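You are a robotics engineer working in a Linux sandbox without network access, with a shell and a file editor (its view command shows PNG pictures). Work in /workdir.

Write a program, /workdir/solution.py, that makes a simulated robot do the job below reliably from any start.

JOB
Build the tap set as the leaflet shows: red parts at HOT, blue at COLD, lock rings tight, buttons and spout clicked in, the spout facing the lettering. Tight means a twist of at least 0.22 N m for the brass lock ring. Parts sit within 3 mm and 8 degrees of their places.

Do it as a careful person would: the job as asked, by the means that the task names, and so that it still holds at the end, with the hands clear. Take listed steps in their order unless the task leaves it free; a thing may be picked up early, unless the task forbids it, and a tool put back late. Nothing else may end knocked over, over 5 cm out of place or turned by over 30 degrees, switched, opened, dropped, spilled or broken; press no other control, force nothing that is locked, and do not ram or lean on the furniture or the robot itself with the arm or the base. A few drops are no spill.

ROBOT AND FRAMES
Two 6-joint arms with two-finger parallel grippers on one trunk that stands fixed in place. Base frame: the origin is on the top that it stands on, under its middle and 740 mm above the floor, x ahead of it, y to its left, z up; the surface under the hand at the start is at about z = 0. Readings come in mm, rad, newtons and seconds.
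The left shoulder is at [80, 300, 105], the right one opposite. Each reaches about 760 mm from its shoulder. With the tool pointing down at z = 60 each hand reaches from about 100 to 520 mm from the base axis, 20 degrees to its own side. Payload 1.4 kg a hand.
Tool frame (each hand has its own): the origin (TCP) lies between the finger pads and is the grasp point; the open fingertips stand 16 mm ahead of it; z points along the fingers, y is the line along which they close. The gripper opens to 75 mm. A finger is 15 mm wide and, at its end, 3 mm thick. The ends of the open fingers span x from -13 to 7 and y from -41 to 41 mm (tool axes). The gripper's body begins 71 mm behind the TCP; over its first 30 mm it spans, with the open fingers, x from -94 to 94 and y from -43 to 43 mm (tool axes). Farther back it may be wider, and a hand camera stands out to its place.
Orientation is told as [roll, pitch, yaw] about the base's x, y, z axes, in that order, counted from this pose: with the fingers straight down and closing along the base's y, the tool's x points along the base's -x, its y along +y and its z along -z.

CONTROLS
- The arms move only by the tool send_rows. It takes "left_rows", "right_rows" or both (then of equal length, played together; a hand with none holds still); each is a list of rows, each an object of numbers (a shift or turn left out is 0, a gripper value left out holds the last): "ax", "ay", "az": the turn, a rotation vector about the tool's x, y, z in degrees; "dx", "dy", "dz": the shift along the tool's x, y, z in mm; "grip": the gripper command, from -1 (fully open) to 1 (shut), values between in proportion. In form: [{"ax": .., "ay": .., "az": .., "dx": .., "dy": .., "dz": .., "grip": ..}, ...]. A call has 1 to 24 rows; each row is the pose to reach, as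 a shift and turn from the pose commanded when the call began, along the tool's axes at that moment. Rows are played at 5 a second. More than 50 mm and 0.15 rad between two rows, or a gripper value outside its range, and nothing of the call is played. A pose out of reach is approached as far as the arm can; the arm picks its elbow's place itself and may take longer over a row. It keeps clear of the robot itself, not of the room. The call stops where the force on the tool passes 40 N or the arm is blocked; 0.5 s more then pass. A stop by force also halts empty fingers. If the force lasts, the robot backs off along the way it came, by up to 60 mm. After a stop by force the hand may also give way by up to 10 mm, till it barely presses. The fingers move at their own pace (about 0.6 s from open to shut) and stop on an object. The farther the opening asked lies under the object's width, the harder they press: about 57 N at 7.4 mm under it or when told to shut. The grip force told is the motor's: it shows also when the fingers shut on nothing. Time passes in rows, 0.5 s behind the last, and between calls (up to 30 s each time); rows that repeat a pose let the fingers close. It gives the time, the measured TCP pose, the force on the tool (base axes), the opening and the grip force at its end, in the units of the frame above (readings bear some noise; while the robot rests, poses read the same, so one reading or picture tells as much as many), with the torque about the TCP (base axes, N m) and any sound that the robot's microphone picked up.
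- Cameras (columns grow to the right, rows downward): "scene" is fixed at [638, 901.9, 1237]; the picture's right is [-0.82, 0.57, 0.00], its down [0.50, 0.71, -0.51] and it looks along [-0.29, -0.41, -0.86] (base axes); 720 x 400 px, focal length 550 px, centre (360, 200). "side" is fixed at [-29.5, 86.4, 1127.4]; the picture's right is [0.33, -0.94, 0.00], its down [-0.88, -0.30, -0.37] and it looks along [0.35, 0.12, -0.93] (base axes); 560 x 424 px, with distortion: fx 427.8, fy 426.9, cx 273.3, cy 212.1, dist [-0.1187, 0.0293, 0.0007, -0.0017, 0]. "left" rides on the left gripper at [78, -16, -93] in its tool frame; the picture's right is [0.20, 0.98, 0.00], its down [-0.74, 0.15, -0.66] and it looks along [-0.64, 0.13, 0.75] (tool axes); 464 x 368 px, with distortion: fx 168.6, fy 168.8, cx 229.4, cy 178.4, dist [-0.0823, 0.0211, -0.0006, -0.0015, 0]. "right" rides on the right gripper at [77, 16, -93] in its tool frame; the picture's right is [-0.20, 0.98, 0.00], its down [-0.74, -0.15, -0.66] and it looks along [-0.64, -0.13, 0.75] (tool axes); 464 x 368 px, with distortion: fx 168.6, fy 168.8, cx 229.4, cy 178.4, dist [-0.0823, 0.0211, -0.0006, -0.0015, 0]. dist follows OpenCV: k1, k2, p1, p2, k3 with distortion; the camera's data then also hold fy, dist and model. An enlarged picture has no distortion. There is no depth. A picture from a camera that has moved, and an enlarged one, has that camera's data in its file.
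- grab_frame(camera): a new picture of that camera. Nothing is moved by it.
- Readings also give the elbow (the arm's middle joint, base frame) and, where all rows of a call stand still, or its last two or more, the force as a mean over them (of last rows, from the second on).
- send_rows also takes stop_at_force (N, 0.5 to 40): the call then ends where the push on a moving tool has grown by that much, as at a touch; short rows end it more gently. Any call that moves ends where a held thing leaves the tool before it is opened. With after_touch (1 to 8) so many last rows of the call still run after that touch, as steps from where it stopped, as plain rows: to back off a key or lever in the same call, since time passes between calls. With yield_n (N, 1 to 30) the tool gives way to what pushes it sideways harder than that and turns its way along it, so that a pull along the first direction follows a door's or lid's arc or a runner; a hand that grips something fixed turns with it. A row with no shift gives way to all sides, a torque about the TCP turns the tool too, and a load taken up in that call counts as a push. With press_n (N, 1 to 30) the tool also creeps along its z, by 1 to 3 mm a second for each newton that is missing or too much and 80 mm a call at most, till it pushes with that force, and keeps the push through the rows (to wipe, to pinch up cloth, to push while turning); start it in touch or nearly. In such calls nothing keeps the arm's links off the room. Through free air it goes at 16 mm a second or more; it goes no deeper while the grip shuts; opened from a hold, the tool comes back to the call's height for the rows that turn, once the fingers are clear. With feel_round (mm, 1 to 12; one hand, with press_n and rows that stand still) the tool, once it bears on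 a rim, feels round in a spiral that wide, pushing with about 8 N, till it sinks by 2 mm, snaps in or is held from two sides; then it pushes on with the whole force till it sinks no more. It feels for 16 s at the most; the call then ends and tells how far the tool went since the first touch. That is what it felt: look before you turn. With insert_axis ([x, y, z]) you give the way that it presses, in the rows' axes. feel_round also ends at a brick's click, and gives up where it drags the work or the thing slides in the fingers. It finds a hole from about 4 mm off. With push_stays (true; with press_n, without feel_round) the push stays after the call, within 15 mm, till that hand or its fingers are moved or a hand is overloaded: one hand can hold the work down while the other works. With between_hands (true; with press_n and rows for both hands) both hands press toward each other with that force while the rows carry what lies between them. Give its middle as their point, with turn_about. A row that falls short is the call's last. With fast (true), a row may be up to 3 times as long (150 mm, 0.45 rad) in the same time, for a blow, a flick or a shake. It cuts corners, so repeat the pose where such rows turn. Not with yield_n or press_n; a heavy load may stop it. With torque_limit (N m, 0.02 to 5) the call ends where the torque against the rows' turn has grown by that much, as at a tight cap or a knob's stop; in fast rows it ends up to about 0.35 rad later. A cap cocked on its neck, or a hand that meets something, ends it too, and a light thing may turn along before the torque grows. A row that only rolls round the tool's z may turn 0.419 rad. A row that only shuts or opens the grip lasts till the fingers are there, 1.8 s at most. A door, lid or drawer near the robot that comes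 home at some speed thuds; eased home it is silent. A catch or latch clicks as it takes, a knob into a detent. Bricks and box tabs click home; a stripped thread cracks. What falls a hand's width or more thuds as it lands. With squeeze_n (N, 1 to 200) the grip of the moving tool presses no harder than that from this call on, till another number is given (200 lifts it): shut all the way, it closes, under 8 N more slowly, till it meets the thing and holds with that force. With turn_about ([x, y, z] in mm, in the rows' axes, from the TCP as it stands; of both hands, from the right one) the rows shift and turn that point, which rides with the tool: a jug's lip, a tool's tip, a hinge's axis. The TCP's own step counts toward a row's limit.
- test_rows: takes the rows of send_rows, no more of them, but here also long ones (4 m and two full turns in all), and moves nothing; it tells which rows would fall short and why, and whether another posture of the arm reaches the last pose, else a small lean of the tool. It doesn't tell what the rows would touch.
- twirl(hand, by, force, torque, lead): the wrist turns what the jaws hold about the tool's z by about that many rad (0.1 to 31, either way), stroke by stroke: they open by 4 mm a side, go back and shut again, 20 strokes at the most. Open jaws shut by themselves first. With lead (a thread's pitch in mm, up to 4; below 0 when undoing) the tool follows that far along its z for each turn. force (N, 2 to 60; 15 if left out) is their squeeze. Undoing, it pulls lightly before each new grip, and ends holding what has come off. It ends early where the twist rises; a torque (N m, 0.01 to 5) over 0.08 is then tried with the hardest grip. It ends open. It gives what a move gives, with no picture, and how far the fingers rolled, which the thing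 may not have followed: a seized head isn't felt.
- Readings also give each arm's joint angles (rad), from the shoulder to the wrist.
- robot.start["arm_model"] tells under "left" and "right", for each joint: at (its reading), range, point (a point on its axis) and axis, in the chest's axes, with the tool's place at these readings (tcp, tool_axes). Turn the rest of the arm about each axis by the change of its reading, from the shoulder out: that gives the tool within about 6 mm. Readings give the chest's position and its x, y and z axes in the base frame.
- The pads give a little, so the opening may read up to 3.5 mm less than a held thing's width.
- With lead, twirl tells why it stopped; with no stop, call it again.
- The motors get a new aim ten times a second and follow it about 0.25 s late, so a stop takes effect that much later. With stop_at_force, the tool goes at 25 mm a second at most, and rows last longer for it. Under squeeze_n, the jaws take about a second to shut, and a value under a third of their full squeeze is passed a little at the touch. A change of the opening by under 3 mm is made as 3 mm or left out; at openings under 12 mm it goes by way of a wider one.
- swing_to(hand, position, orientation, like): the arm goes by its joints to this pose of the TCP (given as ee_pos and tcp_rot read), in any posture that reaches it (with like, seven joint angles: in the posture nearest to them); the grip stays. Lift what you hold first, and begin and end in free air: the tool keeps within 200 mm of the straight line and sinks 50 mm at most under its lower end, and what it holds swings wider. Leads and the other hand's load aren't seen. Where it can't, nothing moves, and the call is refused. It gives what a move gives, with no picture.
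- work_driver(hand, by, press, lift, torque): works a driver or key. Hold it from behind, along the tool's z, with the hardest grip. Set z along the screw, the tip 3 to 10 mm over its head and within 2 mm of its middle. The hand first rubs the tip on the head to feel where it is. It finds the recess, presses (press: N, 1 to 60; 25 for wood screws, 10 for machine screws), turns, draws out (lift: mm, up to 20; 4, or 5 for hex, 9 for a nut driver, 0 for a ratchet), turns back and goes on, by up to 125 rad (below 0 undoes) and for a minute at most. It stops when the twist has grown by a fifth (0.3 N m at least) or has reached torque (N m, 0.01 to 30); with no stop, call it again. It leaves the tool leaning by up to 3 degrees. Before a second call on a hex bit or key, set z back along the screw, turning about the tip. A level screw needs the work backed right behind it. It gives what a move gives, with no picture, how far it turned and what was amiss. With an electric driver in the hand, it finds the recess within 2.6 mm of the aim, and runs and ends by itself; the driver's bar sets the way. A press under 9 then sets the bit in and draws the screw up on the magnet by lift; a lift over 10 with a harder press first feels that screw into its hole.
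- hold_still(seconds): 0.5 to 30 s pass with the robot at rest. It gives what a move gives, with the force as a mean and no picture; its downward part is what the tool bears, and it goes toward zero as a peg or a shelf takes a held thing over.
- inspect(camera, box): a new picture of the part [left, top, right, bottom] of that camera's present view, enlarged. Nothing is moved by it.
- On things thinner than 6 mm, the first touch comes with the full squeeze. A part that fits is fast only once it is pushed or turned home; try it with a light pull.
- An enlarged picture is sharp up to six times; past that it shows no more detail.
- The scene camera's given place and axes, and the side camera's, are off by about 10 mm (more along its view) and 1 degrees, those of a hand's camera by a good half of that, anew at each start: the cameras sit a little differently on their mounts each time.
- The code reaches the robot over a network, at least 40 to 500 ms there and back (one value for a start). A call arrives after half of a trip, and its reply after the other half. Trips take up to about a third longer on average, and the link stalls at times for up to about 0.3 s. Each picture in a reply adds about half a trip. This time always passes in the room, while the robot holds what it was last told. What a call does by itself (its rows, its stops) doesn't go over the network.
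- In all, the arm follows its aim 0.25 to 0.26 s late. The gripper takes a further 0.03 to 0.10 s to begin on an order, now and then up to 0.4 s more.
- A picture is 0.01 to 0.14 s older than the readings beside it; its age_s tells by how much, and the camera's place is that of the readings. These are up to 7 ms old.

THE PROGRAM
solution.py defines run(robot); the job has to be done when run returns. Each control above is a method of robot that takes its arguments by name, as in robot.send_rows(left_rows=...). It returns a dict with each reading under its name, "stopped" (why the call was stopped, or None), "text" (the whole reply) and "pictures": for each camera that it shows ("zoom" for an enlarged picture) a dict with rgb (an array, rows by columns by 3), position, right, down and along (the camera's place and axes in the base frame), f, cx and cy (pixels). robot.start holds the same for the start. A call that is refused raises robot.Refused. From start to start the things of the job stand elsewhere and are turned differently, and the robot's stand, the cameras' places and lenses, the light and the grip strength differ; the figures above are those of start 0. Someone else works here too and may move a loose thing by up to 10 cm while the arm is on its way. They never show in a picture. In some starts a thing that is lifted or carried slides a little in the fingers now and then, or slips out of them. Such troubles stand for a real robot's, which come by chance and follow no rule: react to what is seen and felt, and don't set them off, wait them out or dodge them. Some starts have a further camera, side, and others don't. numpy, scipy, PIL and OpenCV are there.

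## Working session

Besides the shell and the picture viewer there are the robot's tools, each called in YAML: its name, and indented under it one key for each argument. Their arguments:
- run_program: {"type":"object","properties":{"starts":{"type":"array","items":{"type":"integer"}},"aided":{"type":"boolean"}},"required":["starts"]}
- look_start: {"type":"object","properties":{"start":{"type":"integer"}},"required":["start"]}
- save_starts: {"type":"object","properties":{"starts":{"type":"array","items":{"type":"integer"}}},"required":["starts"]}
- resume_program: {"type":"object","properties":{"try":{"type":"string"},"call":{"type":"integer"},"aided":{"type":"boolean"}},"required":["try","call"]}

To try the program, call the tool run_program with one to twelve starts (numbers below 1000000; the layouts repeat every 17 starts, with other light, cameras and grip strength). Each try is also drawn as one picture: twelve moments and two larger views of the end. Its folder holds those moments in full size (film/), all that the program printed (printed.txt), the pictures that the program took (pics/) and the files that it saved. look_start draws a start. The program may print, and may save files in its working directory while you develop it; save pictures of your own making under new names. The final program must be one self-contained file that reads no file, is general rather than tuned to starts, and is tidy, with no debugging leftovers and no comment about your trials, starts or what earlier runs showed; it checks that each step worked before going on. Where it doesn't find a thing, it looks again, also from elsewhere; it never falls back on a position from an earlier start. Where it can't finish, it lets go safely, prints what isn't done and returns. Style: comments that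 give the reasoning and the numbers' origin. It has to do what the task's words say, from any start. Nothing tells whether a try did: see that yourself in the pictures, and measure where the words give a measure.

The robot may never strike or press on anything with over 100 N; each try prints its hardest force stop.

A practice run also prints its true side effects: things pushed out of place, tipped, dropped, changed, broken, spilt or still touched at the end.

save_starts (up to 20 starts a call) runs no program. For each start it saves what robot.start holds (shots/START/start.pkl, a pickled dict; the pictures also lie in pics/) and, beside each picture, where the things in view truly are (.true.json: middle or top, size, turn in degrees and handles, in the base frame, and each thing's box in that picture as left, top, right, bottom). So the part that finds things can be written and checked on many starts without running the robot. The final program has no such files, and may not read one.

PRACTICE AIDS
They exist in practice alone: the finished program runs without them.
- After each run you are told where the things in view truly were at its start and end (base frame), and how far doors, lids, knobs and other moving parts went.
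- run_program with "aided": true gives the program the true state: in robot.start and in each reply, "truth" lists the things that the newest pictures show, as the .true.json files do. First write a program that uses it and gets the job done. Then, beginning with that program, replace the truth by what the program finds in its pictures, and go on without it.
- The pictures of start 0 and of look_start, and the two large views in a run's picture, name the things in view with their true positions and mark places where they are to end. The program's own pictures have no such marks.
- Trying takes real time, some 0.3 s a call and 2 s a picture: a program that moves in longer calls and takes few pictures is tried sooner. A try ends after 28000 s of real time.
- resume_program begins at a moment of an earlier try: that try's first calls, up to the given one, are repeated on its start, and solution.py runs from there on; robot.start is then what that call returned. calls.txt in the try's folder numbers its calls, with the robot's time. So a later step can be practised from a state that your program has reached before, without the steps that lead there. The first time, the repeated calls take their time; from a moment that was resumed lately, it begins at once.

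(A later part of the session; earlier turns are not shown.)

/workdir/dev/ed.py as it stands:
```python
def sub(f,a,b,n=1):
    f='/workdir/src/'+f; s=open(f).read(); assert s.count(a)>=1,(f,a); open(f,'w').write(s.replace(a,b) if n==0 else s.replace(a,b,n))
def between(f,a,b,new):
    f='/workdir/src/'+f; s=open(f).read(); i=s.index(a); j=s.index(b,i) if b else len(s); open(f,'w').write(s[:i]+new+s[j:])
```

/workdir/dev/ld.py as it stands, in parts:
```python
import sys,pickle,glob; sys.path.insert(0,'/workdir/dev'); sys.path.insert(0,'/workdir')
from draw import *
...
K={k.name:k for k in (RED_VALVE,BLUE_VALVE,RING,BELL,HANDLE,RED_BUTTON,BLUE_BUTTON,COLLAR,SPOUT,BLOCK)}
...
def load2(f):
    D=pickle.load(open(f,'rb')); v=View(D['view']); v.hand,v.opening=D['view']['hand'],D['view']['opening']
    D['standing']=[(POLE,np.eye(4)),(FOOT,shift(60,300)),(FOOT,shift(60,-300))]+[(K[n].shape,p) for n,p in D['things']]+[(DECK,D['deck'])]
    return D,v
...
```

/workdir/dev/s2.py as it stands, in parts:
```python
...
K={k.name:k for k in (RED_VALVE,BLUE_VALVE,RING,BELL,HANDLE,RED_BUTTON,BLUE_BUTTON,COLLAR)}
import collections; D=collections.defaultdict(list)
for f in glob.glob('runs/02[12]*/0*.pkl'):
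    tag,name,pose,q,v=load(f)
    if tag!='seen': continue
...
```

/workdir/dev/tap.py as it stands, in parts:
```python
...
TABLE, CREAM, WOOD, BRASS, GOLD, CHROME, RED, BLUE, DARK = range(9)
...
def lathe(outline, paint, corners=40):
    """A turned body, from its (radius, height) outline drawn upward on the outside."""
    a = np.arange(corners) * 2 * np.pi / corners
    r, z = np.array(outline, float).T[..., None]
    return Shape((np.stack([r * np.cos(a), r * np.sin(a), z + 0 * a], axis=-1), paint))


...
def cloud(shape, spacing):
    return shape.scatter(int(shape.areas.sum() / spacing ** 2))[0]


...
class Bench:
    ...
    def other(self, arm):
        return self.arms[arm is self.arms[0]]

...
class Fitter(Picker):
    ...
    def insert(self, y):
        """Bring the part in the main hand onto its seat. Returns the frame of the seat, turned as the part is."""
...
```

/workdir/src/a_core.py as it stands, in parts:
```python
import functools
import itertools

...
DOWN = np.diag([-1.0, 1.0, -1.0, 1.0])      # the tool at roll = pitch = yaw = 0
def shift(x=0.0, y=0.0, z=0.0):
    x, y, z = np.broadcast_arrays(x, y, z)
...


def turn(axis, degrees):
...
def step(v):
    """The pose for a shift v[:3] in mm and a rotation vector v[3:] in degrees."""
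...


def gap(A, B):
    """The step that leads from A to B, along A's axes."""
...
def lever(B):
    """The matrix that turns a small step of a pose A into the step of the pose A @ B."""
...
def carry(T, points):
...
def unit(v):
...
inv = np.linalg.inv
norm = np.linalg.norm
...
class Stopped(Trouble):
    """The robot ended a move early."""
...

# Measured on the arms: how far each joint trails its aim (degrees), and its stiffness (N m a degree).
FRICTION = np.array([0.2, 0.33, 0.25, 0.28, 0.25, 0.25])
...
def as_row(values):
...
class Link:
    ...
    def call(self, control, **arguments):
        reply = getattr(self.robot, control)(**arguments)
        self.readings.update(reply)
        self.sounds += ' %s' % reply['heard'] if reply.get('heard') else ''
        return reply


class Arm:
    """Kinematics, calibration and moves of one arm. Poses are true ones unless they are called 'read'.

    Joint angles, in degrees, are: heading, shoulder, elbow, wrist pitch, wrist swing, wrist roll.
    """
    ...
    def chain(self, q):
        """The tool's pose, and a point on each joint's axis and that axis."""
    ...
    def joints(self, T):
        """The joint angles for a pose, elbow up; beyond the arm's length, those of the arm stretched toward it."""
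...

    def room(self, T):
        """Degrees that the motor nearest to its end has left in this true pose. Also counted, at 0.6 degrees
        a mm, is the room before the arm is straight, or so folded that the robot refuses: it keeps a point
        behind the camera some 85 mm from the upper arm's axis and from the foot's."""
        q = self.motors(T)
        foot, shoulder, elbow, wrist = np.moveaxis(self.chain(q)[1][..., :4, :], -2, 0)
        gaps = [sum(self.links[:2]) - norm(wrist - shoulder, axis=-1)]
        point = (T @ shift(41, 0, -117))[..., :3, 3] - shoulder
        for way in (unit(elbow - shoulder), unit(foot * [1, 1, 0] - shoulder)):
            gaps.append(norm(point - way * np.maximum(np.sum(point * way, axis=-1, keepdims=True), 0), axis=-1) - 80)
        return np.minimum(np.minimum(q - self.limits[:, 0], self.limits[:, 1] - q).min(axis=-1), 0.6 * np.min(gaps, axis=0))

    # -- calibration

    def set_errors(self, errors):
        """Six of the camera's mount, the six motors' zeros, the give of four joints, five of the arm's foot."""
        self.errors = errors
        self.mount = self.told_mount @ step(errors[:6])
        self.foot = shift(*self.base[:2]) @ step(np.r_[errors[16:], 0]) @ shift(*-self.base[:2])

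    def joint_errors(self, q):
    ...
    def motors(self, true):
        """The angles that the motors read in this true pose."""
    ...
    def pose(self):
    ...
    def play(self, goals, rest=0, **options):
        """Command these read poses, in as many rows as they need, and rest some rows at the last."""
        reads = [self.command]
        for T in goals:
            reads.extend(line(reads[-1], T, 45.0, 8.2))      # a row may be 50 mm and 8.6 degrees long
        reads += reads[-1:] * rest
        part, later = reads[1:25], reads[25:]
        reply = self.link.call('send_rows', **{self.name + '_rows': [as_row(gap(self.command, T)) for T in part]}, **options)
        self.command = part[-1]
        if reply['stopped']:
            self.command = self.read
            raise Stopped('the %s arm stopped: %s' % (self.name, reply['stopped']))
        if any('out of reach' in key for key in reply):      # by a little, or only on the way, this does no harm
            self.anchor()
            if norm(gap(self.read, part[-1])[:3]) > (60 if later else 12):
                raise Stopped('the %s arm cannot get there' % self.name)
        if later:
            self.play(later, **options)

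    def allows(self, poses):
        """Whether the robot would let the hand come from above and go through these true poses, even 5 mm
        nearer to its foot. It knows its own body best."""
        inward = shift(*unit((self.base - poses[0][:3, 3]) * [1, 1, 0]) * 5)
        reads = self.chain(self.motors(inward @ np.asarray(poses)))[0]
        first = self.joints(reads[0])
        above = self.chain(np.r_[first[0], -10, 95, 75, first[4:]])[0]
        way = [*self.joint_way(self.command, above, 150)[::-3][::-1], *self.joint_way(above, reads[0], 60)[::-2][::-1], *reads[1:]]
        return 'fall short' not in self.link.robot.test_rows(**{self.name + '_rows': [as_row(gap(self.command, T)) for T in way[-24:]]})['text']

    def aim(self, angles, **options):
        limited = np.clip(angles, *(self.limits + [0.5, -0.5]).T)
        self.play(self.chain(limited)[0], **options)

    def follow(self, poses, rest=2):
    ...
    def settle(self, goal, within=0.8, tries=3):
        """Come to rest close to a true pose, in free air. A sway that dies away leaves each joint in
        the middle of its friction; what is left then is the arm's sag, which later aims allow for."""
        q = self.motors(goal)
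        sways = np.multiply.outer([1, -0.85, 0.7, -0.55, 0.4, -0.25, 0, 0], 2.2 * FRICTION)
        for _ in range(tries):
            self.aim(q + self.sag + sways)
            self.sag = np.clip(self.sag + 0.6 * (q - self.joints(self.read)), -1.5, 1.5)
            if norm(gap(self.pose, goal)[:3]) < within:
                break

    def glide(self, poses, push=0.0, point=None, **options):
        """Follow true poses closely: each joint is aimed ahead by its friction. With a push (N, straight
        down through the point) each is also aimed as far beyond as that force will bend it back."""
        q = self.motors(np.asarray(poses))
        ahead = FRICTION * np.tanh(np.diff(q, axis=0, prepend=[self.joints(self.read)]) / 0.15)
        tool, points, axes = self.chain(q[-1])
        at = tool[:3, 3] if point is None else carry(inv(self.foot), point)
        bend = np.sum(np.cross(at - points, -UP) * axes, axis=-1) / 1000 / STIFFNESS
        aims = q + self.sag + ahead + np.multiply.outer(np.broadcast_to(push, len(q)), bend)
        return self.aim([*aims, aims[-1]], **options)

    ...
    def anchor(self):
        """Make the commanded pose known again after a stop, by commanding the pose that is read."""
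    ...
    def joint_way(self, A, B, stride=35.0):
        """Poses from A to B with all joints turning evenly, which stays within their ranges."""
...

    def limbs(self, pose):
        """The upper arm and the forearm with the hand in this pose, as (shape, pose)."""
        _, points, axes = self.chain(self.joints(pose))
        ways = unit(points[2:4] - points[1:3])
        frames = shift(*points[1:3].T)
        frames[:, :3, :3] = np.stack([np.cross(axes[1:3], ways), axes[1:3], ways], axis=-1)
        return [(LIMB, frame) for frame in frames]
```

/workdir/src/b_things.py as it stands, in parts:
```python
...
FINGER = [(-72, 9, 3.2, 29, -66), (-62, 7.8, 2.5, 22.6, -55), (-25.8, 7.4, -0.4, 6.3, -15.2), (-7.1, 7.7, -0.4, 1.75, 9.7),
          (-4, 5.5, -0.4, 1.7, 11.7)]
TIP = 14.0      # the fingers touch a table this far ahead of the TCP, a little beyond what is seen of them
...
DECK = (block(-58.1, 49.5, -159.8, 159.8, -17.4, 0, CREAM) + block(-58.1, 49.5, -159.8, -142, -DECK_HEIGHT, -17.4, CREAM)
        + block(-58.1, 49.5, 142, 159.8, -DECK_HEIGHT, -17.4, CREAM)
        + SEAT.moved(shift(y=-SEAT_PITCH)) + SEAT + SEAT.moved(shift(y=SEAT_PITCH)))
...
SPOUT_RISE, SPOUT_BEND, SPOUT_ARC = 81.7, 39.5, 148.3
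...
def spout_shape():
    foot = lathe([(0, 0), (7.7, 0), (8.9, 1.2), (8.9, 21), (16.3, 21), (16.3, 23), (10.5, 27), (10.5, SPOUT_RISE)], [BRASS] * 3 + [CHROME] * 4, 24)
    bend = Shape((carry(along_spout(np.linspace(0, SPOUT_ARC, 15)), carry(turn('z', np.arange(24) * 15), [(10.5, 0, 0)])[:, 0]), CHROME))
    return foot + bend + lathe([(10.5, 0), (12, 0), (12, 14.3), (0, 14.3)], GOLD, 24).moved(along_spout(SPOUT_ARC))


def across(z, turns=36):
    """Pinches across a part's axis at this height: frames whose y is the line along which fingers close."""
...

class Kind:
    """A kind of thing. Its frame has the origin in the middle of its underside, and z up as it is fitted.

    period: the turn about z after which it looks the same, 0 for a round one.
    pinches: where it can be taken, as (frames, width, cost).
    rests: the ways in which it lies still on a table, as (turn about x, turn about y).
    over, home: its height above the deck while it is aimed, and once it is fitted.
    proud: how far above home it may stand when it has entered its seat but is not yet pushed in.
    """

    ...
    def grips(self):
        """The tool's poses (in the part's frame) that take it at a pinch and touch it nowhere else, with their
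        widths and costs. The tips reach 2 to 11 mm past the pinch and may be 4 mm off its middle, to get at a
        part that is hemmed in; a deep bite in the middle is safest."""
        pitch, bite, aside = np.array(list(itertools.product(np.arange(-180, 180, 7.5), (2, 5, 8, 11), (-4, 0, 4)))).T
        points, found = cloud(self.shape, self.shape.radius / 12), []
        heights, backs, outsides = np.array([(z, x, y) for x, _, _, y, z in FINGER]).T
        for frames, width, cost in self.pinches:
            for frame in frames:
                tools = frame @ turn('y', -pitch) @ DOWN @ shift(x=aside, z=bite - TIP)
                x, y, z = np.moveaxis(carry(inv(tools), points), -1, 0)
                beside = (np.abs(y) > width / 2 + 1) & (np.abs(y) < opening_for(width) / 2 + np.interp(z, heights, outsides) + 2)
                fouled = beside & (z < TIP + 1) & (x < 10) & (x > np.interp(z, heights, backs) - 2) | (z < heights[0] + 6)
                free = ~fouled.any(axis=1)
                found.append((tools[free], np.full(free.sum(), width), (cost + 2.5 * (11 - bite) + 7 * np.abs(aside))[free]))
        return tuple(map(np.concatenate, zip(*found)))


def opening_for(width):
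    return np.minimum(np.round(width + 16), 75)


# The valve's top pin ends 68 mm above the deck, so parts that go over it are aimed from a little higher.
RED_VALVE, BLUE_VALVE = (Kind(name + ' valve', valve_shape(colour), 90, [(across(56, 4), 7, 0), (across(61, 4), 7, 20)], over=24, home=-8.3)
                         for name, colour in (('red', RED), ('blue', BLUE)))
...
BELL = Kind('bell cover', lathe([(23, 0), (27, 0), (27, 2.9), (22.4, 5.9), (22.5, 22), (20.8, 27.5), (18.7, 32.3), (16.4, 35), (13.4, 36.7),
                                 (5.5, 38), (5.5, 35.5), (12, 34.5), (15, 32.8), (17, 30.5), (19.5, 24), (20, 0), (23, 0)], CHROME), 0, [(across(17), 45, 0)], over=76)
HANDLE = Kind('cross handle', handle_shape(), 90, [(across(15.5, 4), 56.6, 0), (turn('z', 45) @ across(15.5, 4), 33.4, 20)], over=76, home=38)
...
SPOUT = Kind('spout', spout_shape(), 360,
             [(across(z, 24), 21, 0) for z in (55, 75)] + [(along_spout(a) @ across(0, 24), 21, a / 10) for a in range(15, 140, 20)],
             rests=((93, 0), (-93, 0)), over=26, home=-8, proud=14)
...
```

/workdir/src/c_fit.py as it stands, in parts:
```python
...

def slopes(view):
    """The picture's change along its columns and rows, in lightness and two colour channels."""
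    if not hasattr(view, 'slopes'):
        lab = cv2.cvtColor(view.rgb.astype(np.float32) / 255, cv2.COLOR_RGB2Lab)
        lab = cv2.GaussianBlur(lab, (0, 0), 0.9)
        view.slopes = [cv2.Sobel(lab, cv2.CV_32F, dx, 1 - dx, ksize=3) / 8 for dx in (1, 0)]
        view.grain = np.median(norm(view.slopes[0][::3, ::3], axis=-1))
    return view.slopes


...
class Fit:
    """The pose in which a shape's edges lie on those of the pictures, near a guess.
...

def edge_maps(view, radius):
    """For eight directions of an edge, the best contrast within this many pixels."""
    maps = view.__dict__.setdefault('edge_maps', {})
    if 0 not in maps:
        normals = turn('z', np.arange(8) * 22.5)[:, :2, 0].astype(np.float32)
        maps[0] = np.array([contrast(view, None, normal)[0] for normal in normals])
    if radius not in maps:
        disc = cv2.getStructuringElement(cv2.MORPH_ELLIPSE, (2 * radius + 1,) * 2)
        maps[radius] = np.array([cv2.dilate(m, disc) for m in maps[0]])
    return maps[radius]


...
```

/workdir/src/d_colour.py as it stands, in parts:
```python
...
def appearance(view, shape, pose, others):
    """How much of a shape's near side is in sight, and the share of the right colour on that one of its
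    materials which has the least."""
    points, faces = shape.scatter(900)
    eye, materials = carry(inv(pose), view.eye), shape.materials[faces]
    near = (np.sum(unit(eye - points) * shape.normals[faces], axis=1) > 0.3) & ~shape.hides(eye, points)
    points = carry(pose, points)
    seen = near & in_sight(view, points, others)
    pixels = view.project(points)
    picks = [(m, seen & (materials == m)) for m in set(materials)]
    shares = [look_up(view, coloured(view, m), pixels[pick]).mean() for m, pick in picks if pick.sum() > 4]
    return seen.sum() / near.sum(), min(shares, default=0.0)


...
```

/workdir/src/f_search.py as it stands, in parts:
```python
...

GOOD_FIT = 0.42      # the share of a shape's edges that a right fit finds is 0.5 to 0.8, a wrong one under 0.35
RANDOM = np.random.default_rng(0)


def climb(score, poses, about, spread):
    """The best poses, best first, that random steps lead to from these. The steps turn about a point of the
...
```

```bash
cd /workdir; cp -r src /tmp/src_030; cat > /tmp/e.py <<'E'
import sys; sys.path.insert(0,'/workdir/dev')
from ed import *
f='a_core.py'
sub(f,'import functools\n','import collections\nimport functools\n')
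sub(f,'''# Measured on the arms: how far each joint trails its aim (degrees), and its stiffness (N m a degree).''','''# Measured on the arms: how far each joint trails its aim (degrees, at a reach of 200 mm), and its stiffness (N m a degree).''')
sub(f,'''        self.sounds += ' %s' % reply['heard'] if reply.get('heard') else ''
        return reply
''','''        self.sounds += ' %s' % reply['heard'] if reply.get('heard') else ''
        return reply

    @property
    def clicked(self):
        """Whether a catch has snapped in and has not popped out since."""
        return self.sounds.rfind('snap') > self.sounds.rfind('pop')
''')
between(f,'    def room(self, T):','    # -- calibration','''    def room(self, T):
        """Degrees that the motor nearest to its end has left in this true pose. An elbow bent by under 24
        degrees counts as at its end, since the arm then swings instead of coming to rest. Also counted, at 0.6
        degrees a mm, is the room before the arm is so folded that the robot refuses: it keeps a point behind
        the camera some 85 mm from the upper arm's axis and from the foot's."""
        q = self.motors(T)
        foot, shoulder, elbow = np.moveaxis(self.chain(q)[1][..., :3, :], -2, 0)
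        rooms = [np.minimum(q - self.limits[:, 0], self.limits[:, 1] - q).min(axis=-1), 0.7 * (q[..., 2] - 24)]
        point = (T @ shift(41, 0, -117))[..., :3, 3] - shoulder
        for way in (unit(elbow - shoulder), unit(foot * [1, 1, 0] - shoulder)):
            rooms.append(0.6 * (norm(point - way * np.maximum(np.sum(point * way, axis=-1, keepdims=True), 0), axis=-1) - 80))
        return np.min(rooms, axis=0)

    def friction(self, q):
        """The shoulder's friction grows with the weight's lever; that of the other joints hardly changes."""
        reach = norm(self.chain(q)[0][:2, 3] - self.base[:2])
        return FRICTION * [1, max(reach / 200, 1), 1, 1, 1, 1]

''')
sub(f,'''            self.command = self.read
            raise Stopped(''','''            self.anchor()
            raise Stopped(''')
between(f,'    def allows(self, poses):','    def aim(','''    def allows(self, poses):
        """Whether the robot would let the hand go through these true poses: it knows its own body best."""
        reads = self.chain(self.motors(np.asarray(poses)))[0][::-(len(poses) // 25 + 1)][::-1]
        return 'fall short' not in self.link.robot.test_rows(**{self.name + '_rows': [as_row(gap(self.command, T)) for T in reads]})['text']

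    def may_work_at(self, poses):
        """Whether the hand may come from above and go through these true poses, even 5 mm nearer to its foot."""
        poses = shift(*unit((self.base - poses[0][:3, 3]) * [1, 1, 0]) * 5) @ np.asarray(poses)
        first = self.joints(poses[0])
        above = self.chain(np.r_[first[0], -10, 95, 75, first[4:]])[0]
        way = [*self.joint_way(self.pose, above, 150)[::-3][::-1], *self.joint_way(above, poses[0], 60)[::-2][::-1], *poses[1:]]
        return self.allows(way[-24:])

''')
sub(f,'2.2 * FRICTION)','2.2 * self.friction(q))')
sub(f,'ahead = FRICTION * np.tanh','ahead = self.friction(q[-1]) * np.tanh')
sub(f,'''    def limbs(self, pose):''','''    def bones(self, poses):
        """Points on the axes of the forearm and of the upper arm's far half, with the hand in these poses."""
        shares = np.array([0.5, 0.75, 1, 1.2, 1.4, 1.6, 1.8, 2])
        return np.maximum(1 - np.abs(shares[:, None] - np.arange(3)), 0) @ self.chain(self.joints(poses))[1][..., 1:4, :]

    def limbs(self, pose):''')

f='b_things.py'
sub(f,'''    foot = lathe([(0, 0), (7.7, 0), (8.9, 1.2), (8.9, 21), (16.3, 21), (16.3, 23), (10.5, 27), (10.5, SPOUT_RISE)], [BRASS] * 3 + [CHROME] * 4, 24)
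''','''    spigot = [(0, 0), (7.7, 0)] + [(8.9, z) for z in (1.2, 6.2, 7.8, 13.2, 14.8, 21)]      # with two rubber rings
    foot = lathe(spigot + [(16.3, 21), (16.3, 23), (10.5, 27), (10.5, SPOUT_RISE)], [BRASS] * 3 + [DARK, BRASS] * 2 + [CHROME] * 4, 24)
''')
sub(f,'''class Kind:
''','''# The tool's poses in the part's frame before and after the fingers shut, their openings then, and a cost.
Grips = collections.namedtuple('Grips', 'before after openings widths costs')


class Kind:
''')
between(f,'''        """The tool's poses (in the part's frame) that take it''','def opening_for','''        """All grips that take the part at a pinch and touch it nowhere else. The tips reach 2 to 11 mm past the
        pinch and may be 4 mm off its middle, to get at a part that is hemmed in; a deep bite in the middle is
        safest. As a last resort, one finger of the wide open hand draws a squat, round part to the other."""
        pitch, bite, aside = np.array(list(itertools.product(np.arange(-180, 180, 7.5), (2, 5, 8, 11), (-4, 0, 4)))).T
        points, found = cloud(self.shape, self.shape.radius / 12), []
        heights, backs, outsides = np.array([(z, x, y) for x, _, _, y, z in FINGER]).T
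        for frames, width, cost in self.pinches:
            far = (75 - width) / 2 - 6
            for frame in frames:
                tools = frame @ turn('y', -pitch) @ DOWN @ shift(x=aside, z=bite - TIP)
                x, y, z = np.moveaxis(carry(inv(tools), points), -1, 0)
                beside = (np.abs(y) > width / 2 + 1) & (np.abs(y) < opening_for(width) / 2 + np.interp(z, heights, outsides) + 2)
                fouled = beside & (z < TIP + 1) & (x < 10) & (x > np.interp(z, heights, backs) - 2) | (z < heights[0] + 6)
                free = ~fouled.any(axis=1)
                for drawn in (0, -far, far) if self.period == 0 and far > 8 else (0,):
                    found.append(np.broadcast_arrays(opening_for(width + 2 * abs(drawn)), width, drawn, (cost + 2.5 * (11 - bite) + 7 * np.abs(aside))[free]) + (tools[free],))
        openings, widths, drawn, costs, tools = map(np.concatenate, zip(*found))
        return Grips(tools @ shift(y=drawn), tools, openings, widths, costs + 60 * (drawn != 0))


''')
sub(f,'[(across(17), 45, 0)]','[(across(19), 45, 0)]')
sub(f,'RED_VALVE, BLUE_VALVE = (Kind(','RED_VALVE, BLUE_VALVE = VALVES = tuple(Kind(')

f='d_colour.py'
sub(f,'for m in set(materials)]','for m in set(materials) - {DARK}]')

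f='c_fit.py'
sub(f,'''def edge_maps(''','''def likeliest_fit(shape, guess, about, spread, view, others=()):
    """The best fit near a guess that may be off by a step of about this spread at the frame 'about'. Fits are
    begun at random, farther out if none is good; a pose that is less likely has to fit better."""
    to_shape = lever(inv(about) @ guess)
    slack, fits = inv(to_shape @ np.diag(spread) ** 2 @ to_shape.T), []

    def merit(fit):
        return fit.quality - 0.035 * norm(gap(about, fit.pose @ inv(guess) @ about) / spread)

    for width in (1.0, 3.0):
        for size in np.linspace(0, width, 40):
            start = about @ step(RANDOM.normal(size=6) * spread * size) @ inv(about) @ guess
            fits.append(Fit(shape, start, [view], slack, shape.radius ** 0.5 * np.array([0.35, 0.2, 0.1, 0.05]), others))
        if max(fits, key=merit).quality > GOOD_FIT + 0.08:
            break
    best = max(fits, key=merit)
    return Fit(shape, best.pose, [view], slack, (0.5, 0.3, 0.2), others)


def edge_maps(''')
sub('f_search.py','''GOOD_FIT = 0.42      # the share of a shape's edges that a right fit finds is 0.5 to 0.8, a wrong one under 0.35
RANDOM = np.random.default_rng(0)


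''','')
sub(f,'''def slopes(view):''','''GOOD_FIT = 0.42      # the share of a shape's edges that a right fit finds is 0.5 to 0.8, a wrong one mostly under 0.35
RANDOM = np.random.default_rng(0)


def slopes(view):''')
E
python3 /tmp/e.py; python3 dev/build.py; cat > /tmp/t.py <<'E'
import sys,time; sys.path.insert(0,'/workdir/dev')
from ld import *
import draw
n=0
for f in sorted(glob.glob('/workdir/runs/030_start*/*_held.jpg')):
    D,v=load2(f.replace('_held.jpg','.pkl')); k=K[D['name']]; g=D['guess']; pinch=v.hand@shift(z=7); t0=time.time()
    if k is not SPOUT and hash(f)%4 and 'start11/143' not in f and 'start3/108' not in f: continue
    sp=np.array([3,1,3,4,5,4] if k is SPOUT else [3,0.7,3,1.2,4,0.7 if k in VALVES else 3])
    fit=likeliest_fit(k.shape,g,pinch,sp,v,[(DECK,D['deck'])])
    d=gap(pinch,fit.pose@inv(D['pose'])@pinch)
    if k is SPOUT or norm(d[:3])>1 or norm(d[3:5])>2: print(f[18:-9],k.name,'%.2f -> %.2f'%(D['q'],fit.quality),'vs old',d.round(1),'vs guess',gap(pinch,fit.pose@inv(g)@pinch).round(1),'%.1fs'%(time.time()-t0))
    n+=1
print(n)
E
python3 /tmp/t.py
```

```text
start1/169 spout 0.46 -> 0.59 vs old [ 7.7 -1.1 -7.   2.5  0.4  3.1] vs guess [ 1.1 -0.2 -5.   2.4  0.   6.4] 0.6s
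start1/170 spout 0.41 -> 0.51 vs old [  5.9  -2.7 -24.5   6.2  15.1   0.4] vs guess [ 7.5 -0.9 -5.9  1.3  0.7  2.8] 1.3s
start1/175 spout 0.63 -> 0.55 vs old [ 2.3 -1.6  4.3  0.7  3.6 -2.2] vs guess [ 2.  -0.7  5.2  2.   3.4 -1.9] 0.6s
start1/176 spout 0.59 -> 0.56 vs old [ 0.   0.2 -0.1  0.2  0.1  0.2] vs guess [ 0.4 -0.9  0.3 -0.7 -1.  -1.3] 0.7s
start11/143 blue button 0.78 -> 0.80 vs old [ 0.7  0.3 -0.9 -2.5  9.4 -1.6] vs guess [ 1.3 -0.2 -0.1 -0.2  0.2  0.2] 0.7s
start11/162 spout 0.42 -> 0.52 vs old [ 1.4  0.9  2.4 -0.3  4.3 -1.9] vs guess [ 0.7  0.1  1.5 -0.1  1.4 -3.9] 0.6s
start3/170 spout 0.42 -> 0.56 vs old [-6.5  1.3  7.6  2.6  1.1  2.4] vs guess [ 0.9  1.6  2.3  3.9 -0.5 -0.1] 0.6s
start4/151 spout 0.51 -> 0.56 vs old [-0. -0.  0. -0. -0. -0.] vs guess [ 0.1 -0.  -1.7  0.7  0.8  0.2] 0.6s
start4/152 spout 0.53 -> 0.56 vs old [ 0.  -0.  -0.1  0.1  0.1  0. ] vs guess [-0.1 -0.   0.3 -0.2 -0.2 -0. ] 0.6s
start4/154 spout 0.56 -> 0.61 vs old [-0.  -0.  -0.1  0.1 -0.  -0. ] vs guess [ 1.8 -0.2  0.6 -0.8  0.2  0.1] 0.7s
start4/155 spout 0.57 -> 0.61 vs old [-0.   0.  -0.   0.1 -0.   0. ] vs guess [ 0.  -0.2 -0.9  0.8 -0.5  0. ] 0.7s
start4/157 spout 0.55 -> 0.59 vs old [-0. -0. -0.  0. -0. -0.] vs guess [ 0.4 -0.4 -0.2  0.4 -0.6  0.6] 0.7s
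start4/158 spout 0.57 -> 0.60 vs old [ 0.  -0.  -0.1  0.   0.   0. ] vs guess [-0.1  0.1  0.2  0.1  0.  -0. ] 0.7s
start4/160 spout 0.61 -> 0.64 vs old [ 0. -0. -0.  0.  0. -0.] vs guess [ 0.7 -0.6 -0.1  0.4 -0.3  0.3] 0.7s
start4/161 spout 0.62 -> 0.66 vs old [-0.  0. -0.  0. -0. -0.] vs guess [ 0.2  0.   0.2 -0.4  0.4  0.2] 0.7s
start4/163 spout 0.56 -> 0.58 vs old [-0.  -0.   0.1  0.  -0.  -0. ] vs guess [ 0.2 -0.3  0.7  0.9 -0.7  0.3] 0.6s
start4/164 spout 0.61 -> 0.62 vs old [-0.1  0.3 -0.2 -0.   0.4  0.3] vs guess [-0.1  0.1 -0.  -0.1  0.2  0.3] 0.6s
start4/166 spout 0.58 -> 0.59 vs old [ 0.  -0.   0.1  0.  -0.  -0. ] vs guess [ 0.9 -0.4  0.2 -0.1 -0.4 -0.2] 0.5s
start4/167 spout 0.61 -> 0.61 vs old [ 0.  -0.1  0.2  0.1 -0.1 -0.1] vs guess [-0.1  0.2 -0.1 -0.1  0.1  0.2] 0.6s
start4/169 spout 0.47 -> 0.49 vs old [ 0.  -0.1  0.1  0.  -0.1  0. ] vs guess [ 0.8 -1.2  3.1  2.2 -4.6 -0.6] 0.6s
start4/170 spout 0.44 -> 0.44 vs old [-0.   0.2 -0.7 -0.4  0.4  0.1] vs guess [-1.6  0.6  4.7  5.4 -4.1  1.6] 0.5s
start4/172 spout 0.52 -> 0.55 vs old [-0.  -0.  -0.1  0.1 -0.1  0. ] vs guess [ 3.5 -0.   0.4 -2.2  0.4 -0.2] 0.6s
start4/173 spout 0.51 -> 0.55 vs old [ 0.  -0.  -0.  -0.   0.1 -0. ] vs guess [-0.   0.  -0.5  0.7 -0.4  0.1] 0.6s
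start4/178 spout 0.51 -> 0.52 vs old [ 0.  -0.   0.1  0.1  0.1 -0. ] vs guess [-0.3 -1.6  3.4  4.  -5.  -1. ] 0.5s
start4/179 spout 0.53 -> 0.53 vs old [ 0.   0.   0.2  0.2 -0.1 -0.1] vs guess [ 0.9 -1.2  0.4 -0.3 -1.  -1.7] 0.5s
start4/181 spout 0.49 -> 0.50 vs old [ 0.8  0.3 -2.1 -0.3 -3.  -0.9] vs guess [  3.3  -2.4   2.    3.8 -10.7  -4. ] 0.6s
start4/182 spout 0.42 -> 0.43 vs old [ 0.6 -0.  -1.3  1.2 -4.1 -0.9] vs guess [-1.1 -0.1  0.6  3.8 -6.1  0.2] 0.6s
start4/184 spout 0.51 -> 0.47 vs old [-0.7  0.9 -0.2  0.8  0.2  1.2] vs guess [ 0.3 -2.4  9.2  5.8 -7.4 -0.4] 0.6s
start4/185 spout 0.46 -> 0.47 vs old [-0.1  0.2 -0.4 -0.1 -0.   0.2] vs guess [-1.5  0.5  2.7  3.2 -2.6  1.1] 0.6s
start4/187 spout 0.38 -> 0.52 vs old [ -6.3  -3.3 -29.5  14.1  12.5  -6.3] vs guess [ 2.6  0.  -0.2 -0.6 -0.3  5.4] 0.7s
start4/194 spout 0.51 -> 0.51 vs old [ 0.  -0.1 -0.1 -0.  -0.   0.1] vs guess [-1.3 -0.4 -3.7 -0.8 -1.6  0.6] 0.7s
start4/195 spout 0.50 -> 0.55 vs old [ 0.3  0.4 -0.9 -0.5  0.8  0.2] vs guess [ 0.1  0.1 -0.5 -0.1  0.4  0.3] 0.7s
start4/197 spout 0.43 -> 0.51 vs old [ 6.1 -1.8 -3.6 -0.  -0.1  2.1] vs guess [ 1.  -1.4 -2.9 -1.3  3.8  3. ] 0.9s
start4/198 spout 0.40 -> 0.50 vs old [ 5.  -1.6 -2.5 -0.1 -0.6  1.9] vs guess [ 6.1 -1.8 -3.7  0.1 -0.3  2.1] 1.6s
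start4/203 spout 0.61 -> 0.60 vs old [-0.   0.  -0.1  0.   0.   0.1] vs guess [-0.  -0.1  0.9  1.8 -0.6 -1.7] 0.6s
start4/204 spout 0.59 -> 0.60 vs old [ 0.   0.   0.  -0.  -0.  -0.1] vs guess [-1.1  0.2  0.8  1.4  0.7  1.8] 0.5s
start4/206 spout 0.46 -> 0.45 vs old [  1.7   3.1 -11.   -4.5  -1.8   0.1] vs guess [  1.3  -2.9   5.6   7.3 -13.4  -3.1] 0.6s
start4/207 spout 0.47 -> 0.44 vs old [-0.4  0.   1.9  1.9 -1.9 -0.1] vs guess [-1.   1.2  0.7  1.6 -0.2  1.1] 0.6s
start4/209 spout 0.46 -> 0.42 vs old [-0.4  2.9 -7.8 -1.7 -1.4  1.5] vs guess [  0.8  -2.1   8.1  11.  -12.3  -1.6] 0.7s
start4/210 spout 0.47 -> 0.43 vs old [ 0.   0.8  1.1  2.3 -1.1  0.3] vs guess [-2.4  2.9  2.9  6.6 -0.9  3.3] 0.6s
start4/212 spout 0.43 -> 0.40 vs old [  2.5   2.4 -10.   -3.1  -5.1  -0.9] vs guess [  3.4  -3.1   5.1   8.4 -16.7  -4.6] 0.6s
start4/213 spout 0.47 -> 0.44 vs old [ 0.3  0.4  0.8  1.1 -0.9 -0.3] vs guess [-1.8  1.8  2.   3.  -0.4  1.6] 0.5s
start4/215 spout 0.60 -> 0.58 vs old [-0.  -0.1  0.2  0.1 -0.   0. ] vs guess [-0.1  0.1  0.5  1.9 -0.6 -2.6] 0.5s
start4/216 spout 0.52 -> 0.52 vs old [-0.7 -1.3  1.9  1.2 -0.9  0.1] vs guess [-1.  -1.2  2.1  1.5 -0.7  0.5] 0.5s
start4/218 spout 0.54 -> 0.58 vs old [-0.4  0.7 -0.6  0.1  0.8  0.8] vs guess [ 0.4 -0.1  2.4  2.4 -2.7  0.3] 0.6s
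start4/219 spout 0.50 -> 0.49 vs old [-0.1 -0.   0.1 -0.   0.2  0.1] vs guess [-1.2  0.7  0.4  0.2  0.2  0.9] 0.6s
start4/221 spout 0.53 -> 0.58 vs old [ 0.1 -0.  -0.1 -0.   0.1  0. ] vs guess [ 3.1 -0.3 -0.2 -0.5  0.2 -0.1] 0.7s
start4/222 spout 0.53 -> 0.56 vs old [-0.   0.  -0.2  0.2 -0.2 -0. ] vs guess [ 0.   0.  -0.2 -0.   0.   0.1] 0.7s
start4/224 spout 0.51 -> 0.52 vs old [-0.4  0.   0.5 -0.3 -0.2  0. ] vs guess [-1.4  0.4  1.7  0.2 -0.8 -1.8] 0.5s
start4/225 spout 0.59 -> 0.53 vs old [-1.8 -2.2  5.2  3.4  1.5  1.7] vs guess [-1.2 -2.3  4.4  3.3  1.5  1.9] 0.6s
start4/233 spout 0.50 -> 0.54 vs old [-0.  -0.  -0.1  0.1 -0.1 -0. ] vs guess [ 1.7 -0.4 -0.8  0.  -0.2  0.4] 0.8s
start4/234 spout 0.47 -> 0.54 vs old [ 0.2 -0.5 -2.7  0.8  2.5 -0.1] vs guess [-0.  -0.1  0.   0.2  0.1  0.1] 0.8s
start4/238 spout 0.45 -> 0.42 vs old [  4.9   4.9 -12.6  -1.6  -8.3  -1.5] vs guess [  0.2  -3.    6.6   9.  -10.2  -0.8] 0.6s
start4/239 spout 0.49 -> 0.47 vs old [-3.3 -1.   6.3  2.7  4.2  2.7] vs guess [ 0.5  1.8  3.4  5.1 -3.7  0. ] 0.6s
start4/241 spout 0.59 -> 0.41 vs old [-6.1  0.4 -2.1 -8.3 -0.5  7.2] vs guess [-7.7  0.6  0.2 -5.9 -0.3  7.8] 0.6s
start4/242 spout 0.61 -> 0.62 vs old [ 0.   0.  -0.1 -0.  -0.  -0. ] vs guess [ 1.2 -0.3 -0.4 -1.  -0.7 -1.9] 0.5s
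start4/247 spout 0.46 -> 0.49 vs old [  0.8   4.2 -16.2  -9.8   6.7   1.7] vs guess [ 0.8 -1.3  5.9  5.1 -5.9  0.4] 0.5s
start4/248 spout 0.57 -> 0.37 vs old [ -4.5  -9.   20.6  14.  -13.1  -3.8] vs guess [ 0.6 -0.3  4.1  2.7 -3.7 -1.5] 1.1s
start4/250 spout 0.51 -> 0.45 vs old [ 0.8  0.7  0.6  1.4 -1.5  0.2] vs guess [ 2.5 -1.6  3.5  2.5 -5.2 -1.4] 0.5s
start4/251 spout 0.48 -> 0.45 vs old [ -2.3  -0.5 -10.3  -5.8  -0.1   2.4] vs guess [-1.3 -2.7  2.7  3.1 -6.   0.5] 0.6s
start4/253 spout 0.36 -> 0.53 vs old [ -6.3  -1.9 -32.3  16.   13.2  -6.1] vs guess [ 1.7  0.   0.3 -1.6 -0.   4.3] 0.8s
start4/261 spout 0.47 -> 0.51 vs old [-1.2  1.  -1.2 -1.1  2.5  1.3] vs guess [ 0.5 -1.5  3.6  5.6 -6.3 -0.1] 0.6s
start4/262 spout 0.46 -> 0.48 vs old [ 0.1  0.1 -1.7 -2.1  1.8 -0.1] vs guess [ 0.1  0.1 -1.5 -2.1  1.7 -0.2] 0.5s
start4/265 spout 0.43 -> 0.44 vs old [ 2.1 -4.  -4.9  2.4 13.6  0.9] vs guess [-6.3  1.6 10.8 -2.8  0.1  0.8] 0.6s
start4/266 spout 0.37 -> 0.39 vs old [-11.5  -0.7  -5.6  -1.2  24.8  -2.4] vs guess [ 0.5  0.1 -0.   0.3 -0.4  0.4] 0.6s
start4/271 spout 0.57 -> 0.57 vs old [ 0.  -0.   0.1  0.  -0.1 -0.1] vs guess [-0.5 -0.3  2.1  2.4 -0.5 -1.3] 0.5s
start4/272 spout 0.53 -> 0.54 vs old [ 0.2  0.  -0.1 -0.2  0.1 -0.1] vs guess [ 1.7  0.9 -2.2 -2.   0.4 -1.5] 0.5s
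start4/274 spout 0.55 -> 0.55 vs old [-0.2 -0.1  0.3  0.3 -0.   0.1] vs guess [ 0.1 -0.9  2.3  3.  -3.   0.2] 0.6s
start4/275 spout 0.53 -> 0.49 vs old [-1.5 -0.7  1.9  1.2 -0.1  1.1] vs guess [-2.1 -1.1  2.6  1.9 -0.3  1.6] 0.5s
start4/277 spout 0.50 -> 0.53 vs old [ 0.  -0.1  0.1  0.2 -0.2  0.1] vs guess [ 0.  -0.4  3.8  3.5 -4.4  0.8] 0.6s
start4/278 spout 0.45 -> 0.50 vs old [ 0.1  0.  -0.   0.1  0.1 -0. ] vs guess [-0.9 -0.2  1.6  1.5 -1.4  0.4] 0.5s
start4/280 spout 0.58 -> 0.58 vs old [ 0.1  0.1 -0.2 -0.1  0.1 -0. ] vs guess [-0.4  0.2  0.3  0.1 -0.2  0.8] 0.5s
start4/281 spout 0.58 -> 0.59 vs old [-0.   0.  -0.  -0.1  0.1  0. ] vs guess [ 0.3 -0.2  0.  -0.2 -0.2 -0.3] 0.6s
start4/285 spout 0.52 -> 0.50 vs old [ 0.  -0.  -0.1 -0.1  0.  -0. ] vs guess [ 0.9 -0.1  2.1  1.8 -2.9  0.5] 0.6s
start4/286 spout 0.53 -> 0.47 vs old [ 1.1 -1.7  1.4 -0.3 -1.7 -2. ] vs guess [ 0.7 -2.1  2.7  0.5 -2.7 -2. ] 0.6s
start4/288 spout 0.46 -> 0.46 vs old [ 0.4  0.2 -1.3  1.2 -4.  -0.8] vs guess [  1.9  -2.8   2.5   6.7 -12.   -3.3] 0.6s
start4/289 spout 0.43 -> 0.45 vs old [  6.5   3.1 -10.7  -3.5  -8.7  -5.3] vs guess [-0.3  0.1  0.3  4.  -6.2 -0.5] 0.6s
start6/150 spout 0.55 -> 0.60 vs old [ 0.6 -0.6 -0.3  0.3  0.6  0.2] vs guess [ 1.2 -1.5 -3.9  1.4  2.1  2.8] 0.6s
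start6/151 spout 0.51 -> 0.53 vs old [-0.   0.   0.  -0.  -0.1 -0. ] vs guess [-1.9  0.2  3.5 -0.6  2.3 -3.1] 0.5s
start6/153 spout 0.62 -> 0.63 vs old [-0.  0. -0.  0.  0.  0.] vs guess [1.9 0.4 0.1 0.  0.  0.2] 0.5s
start6/154 spout 0.62 -> 0.59 vs old [-0.1  0.1  0.   0.1  0.   0.2] vs guess [ 0.1 -1.2  0.9 -0.1 -1.1 -1. ] 0.5s
start8/146 spout 0.41 -> 0.52 vs old [-9.4 -6.8 -8.6 -3.9 16.2 -5.8] vs guess [ 0.2 -1.6 -1.8 -0.7 -0.2  7.2] 0.8s
start8/151 spout 0.63 -> 0.63 vs old [ 0.1  0.1 -0.2 -0.2 -0.1 -0.1] vs guess [-0.8  0.6 -0.2  0.5  0.3  0.9] 0.7s
start8/152 spout 0.59 -> 0.59 vs old [-0.  -0.4  0.4  0.1 -0.3 -0.3] vs guess [ 0.3 -1.4  0.8 -0.2 -1.3 -1.6] 0.8s
135
```

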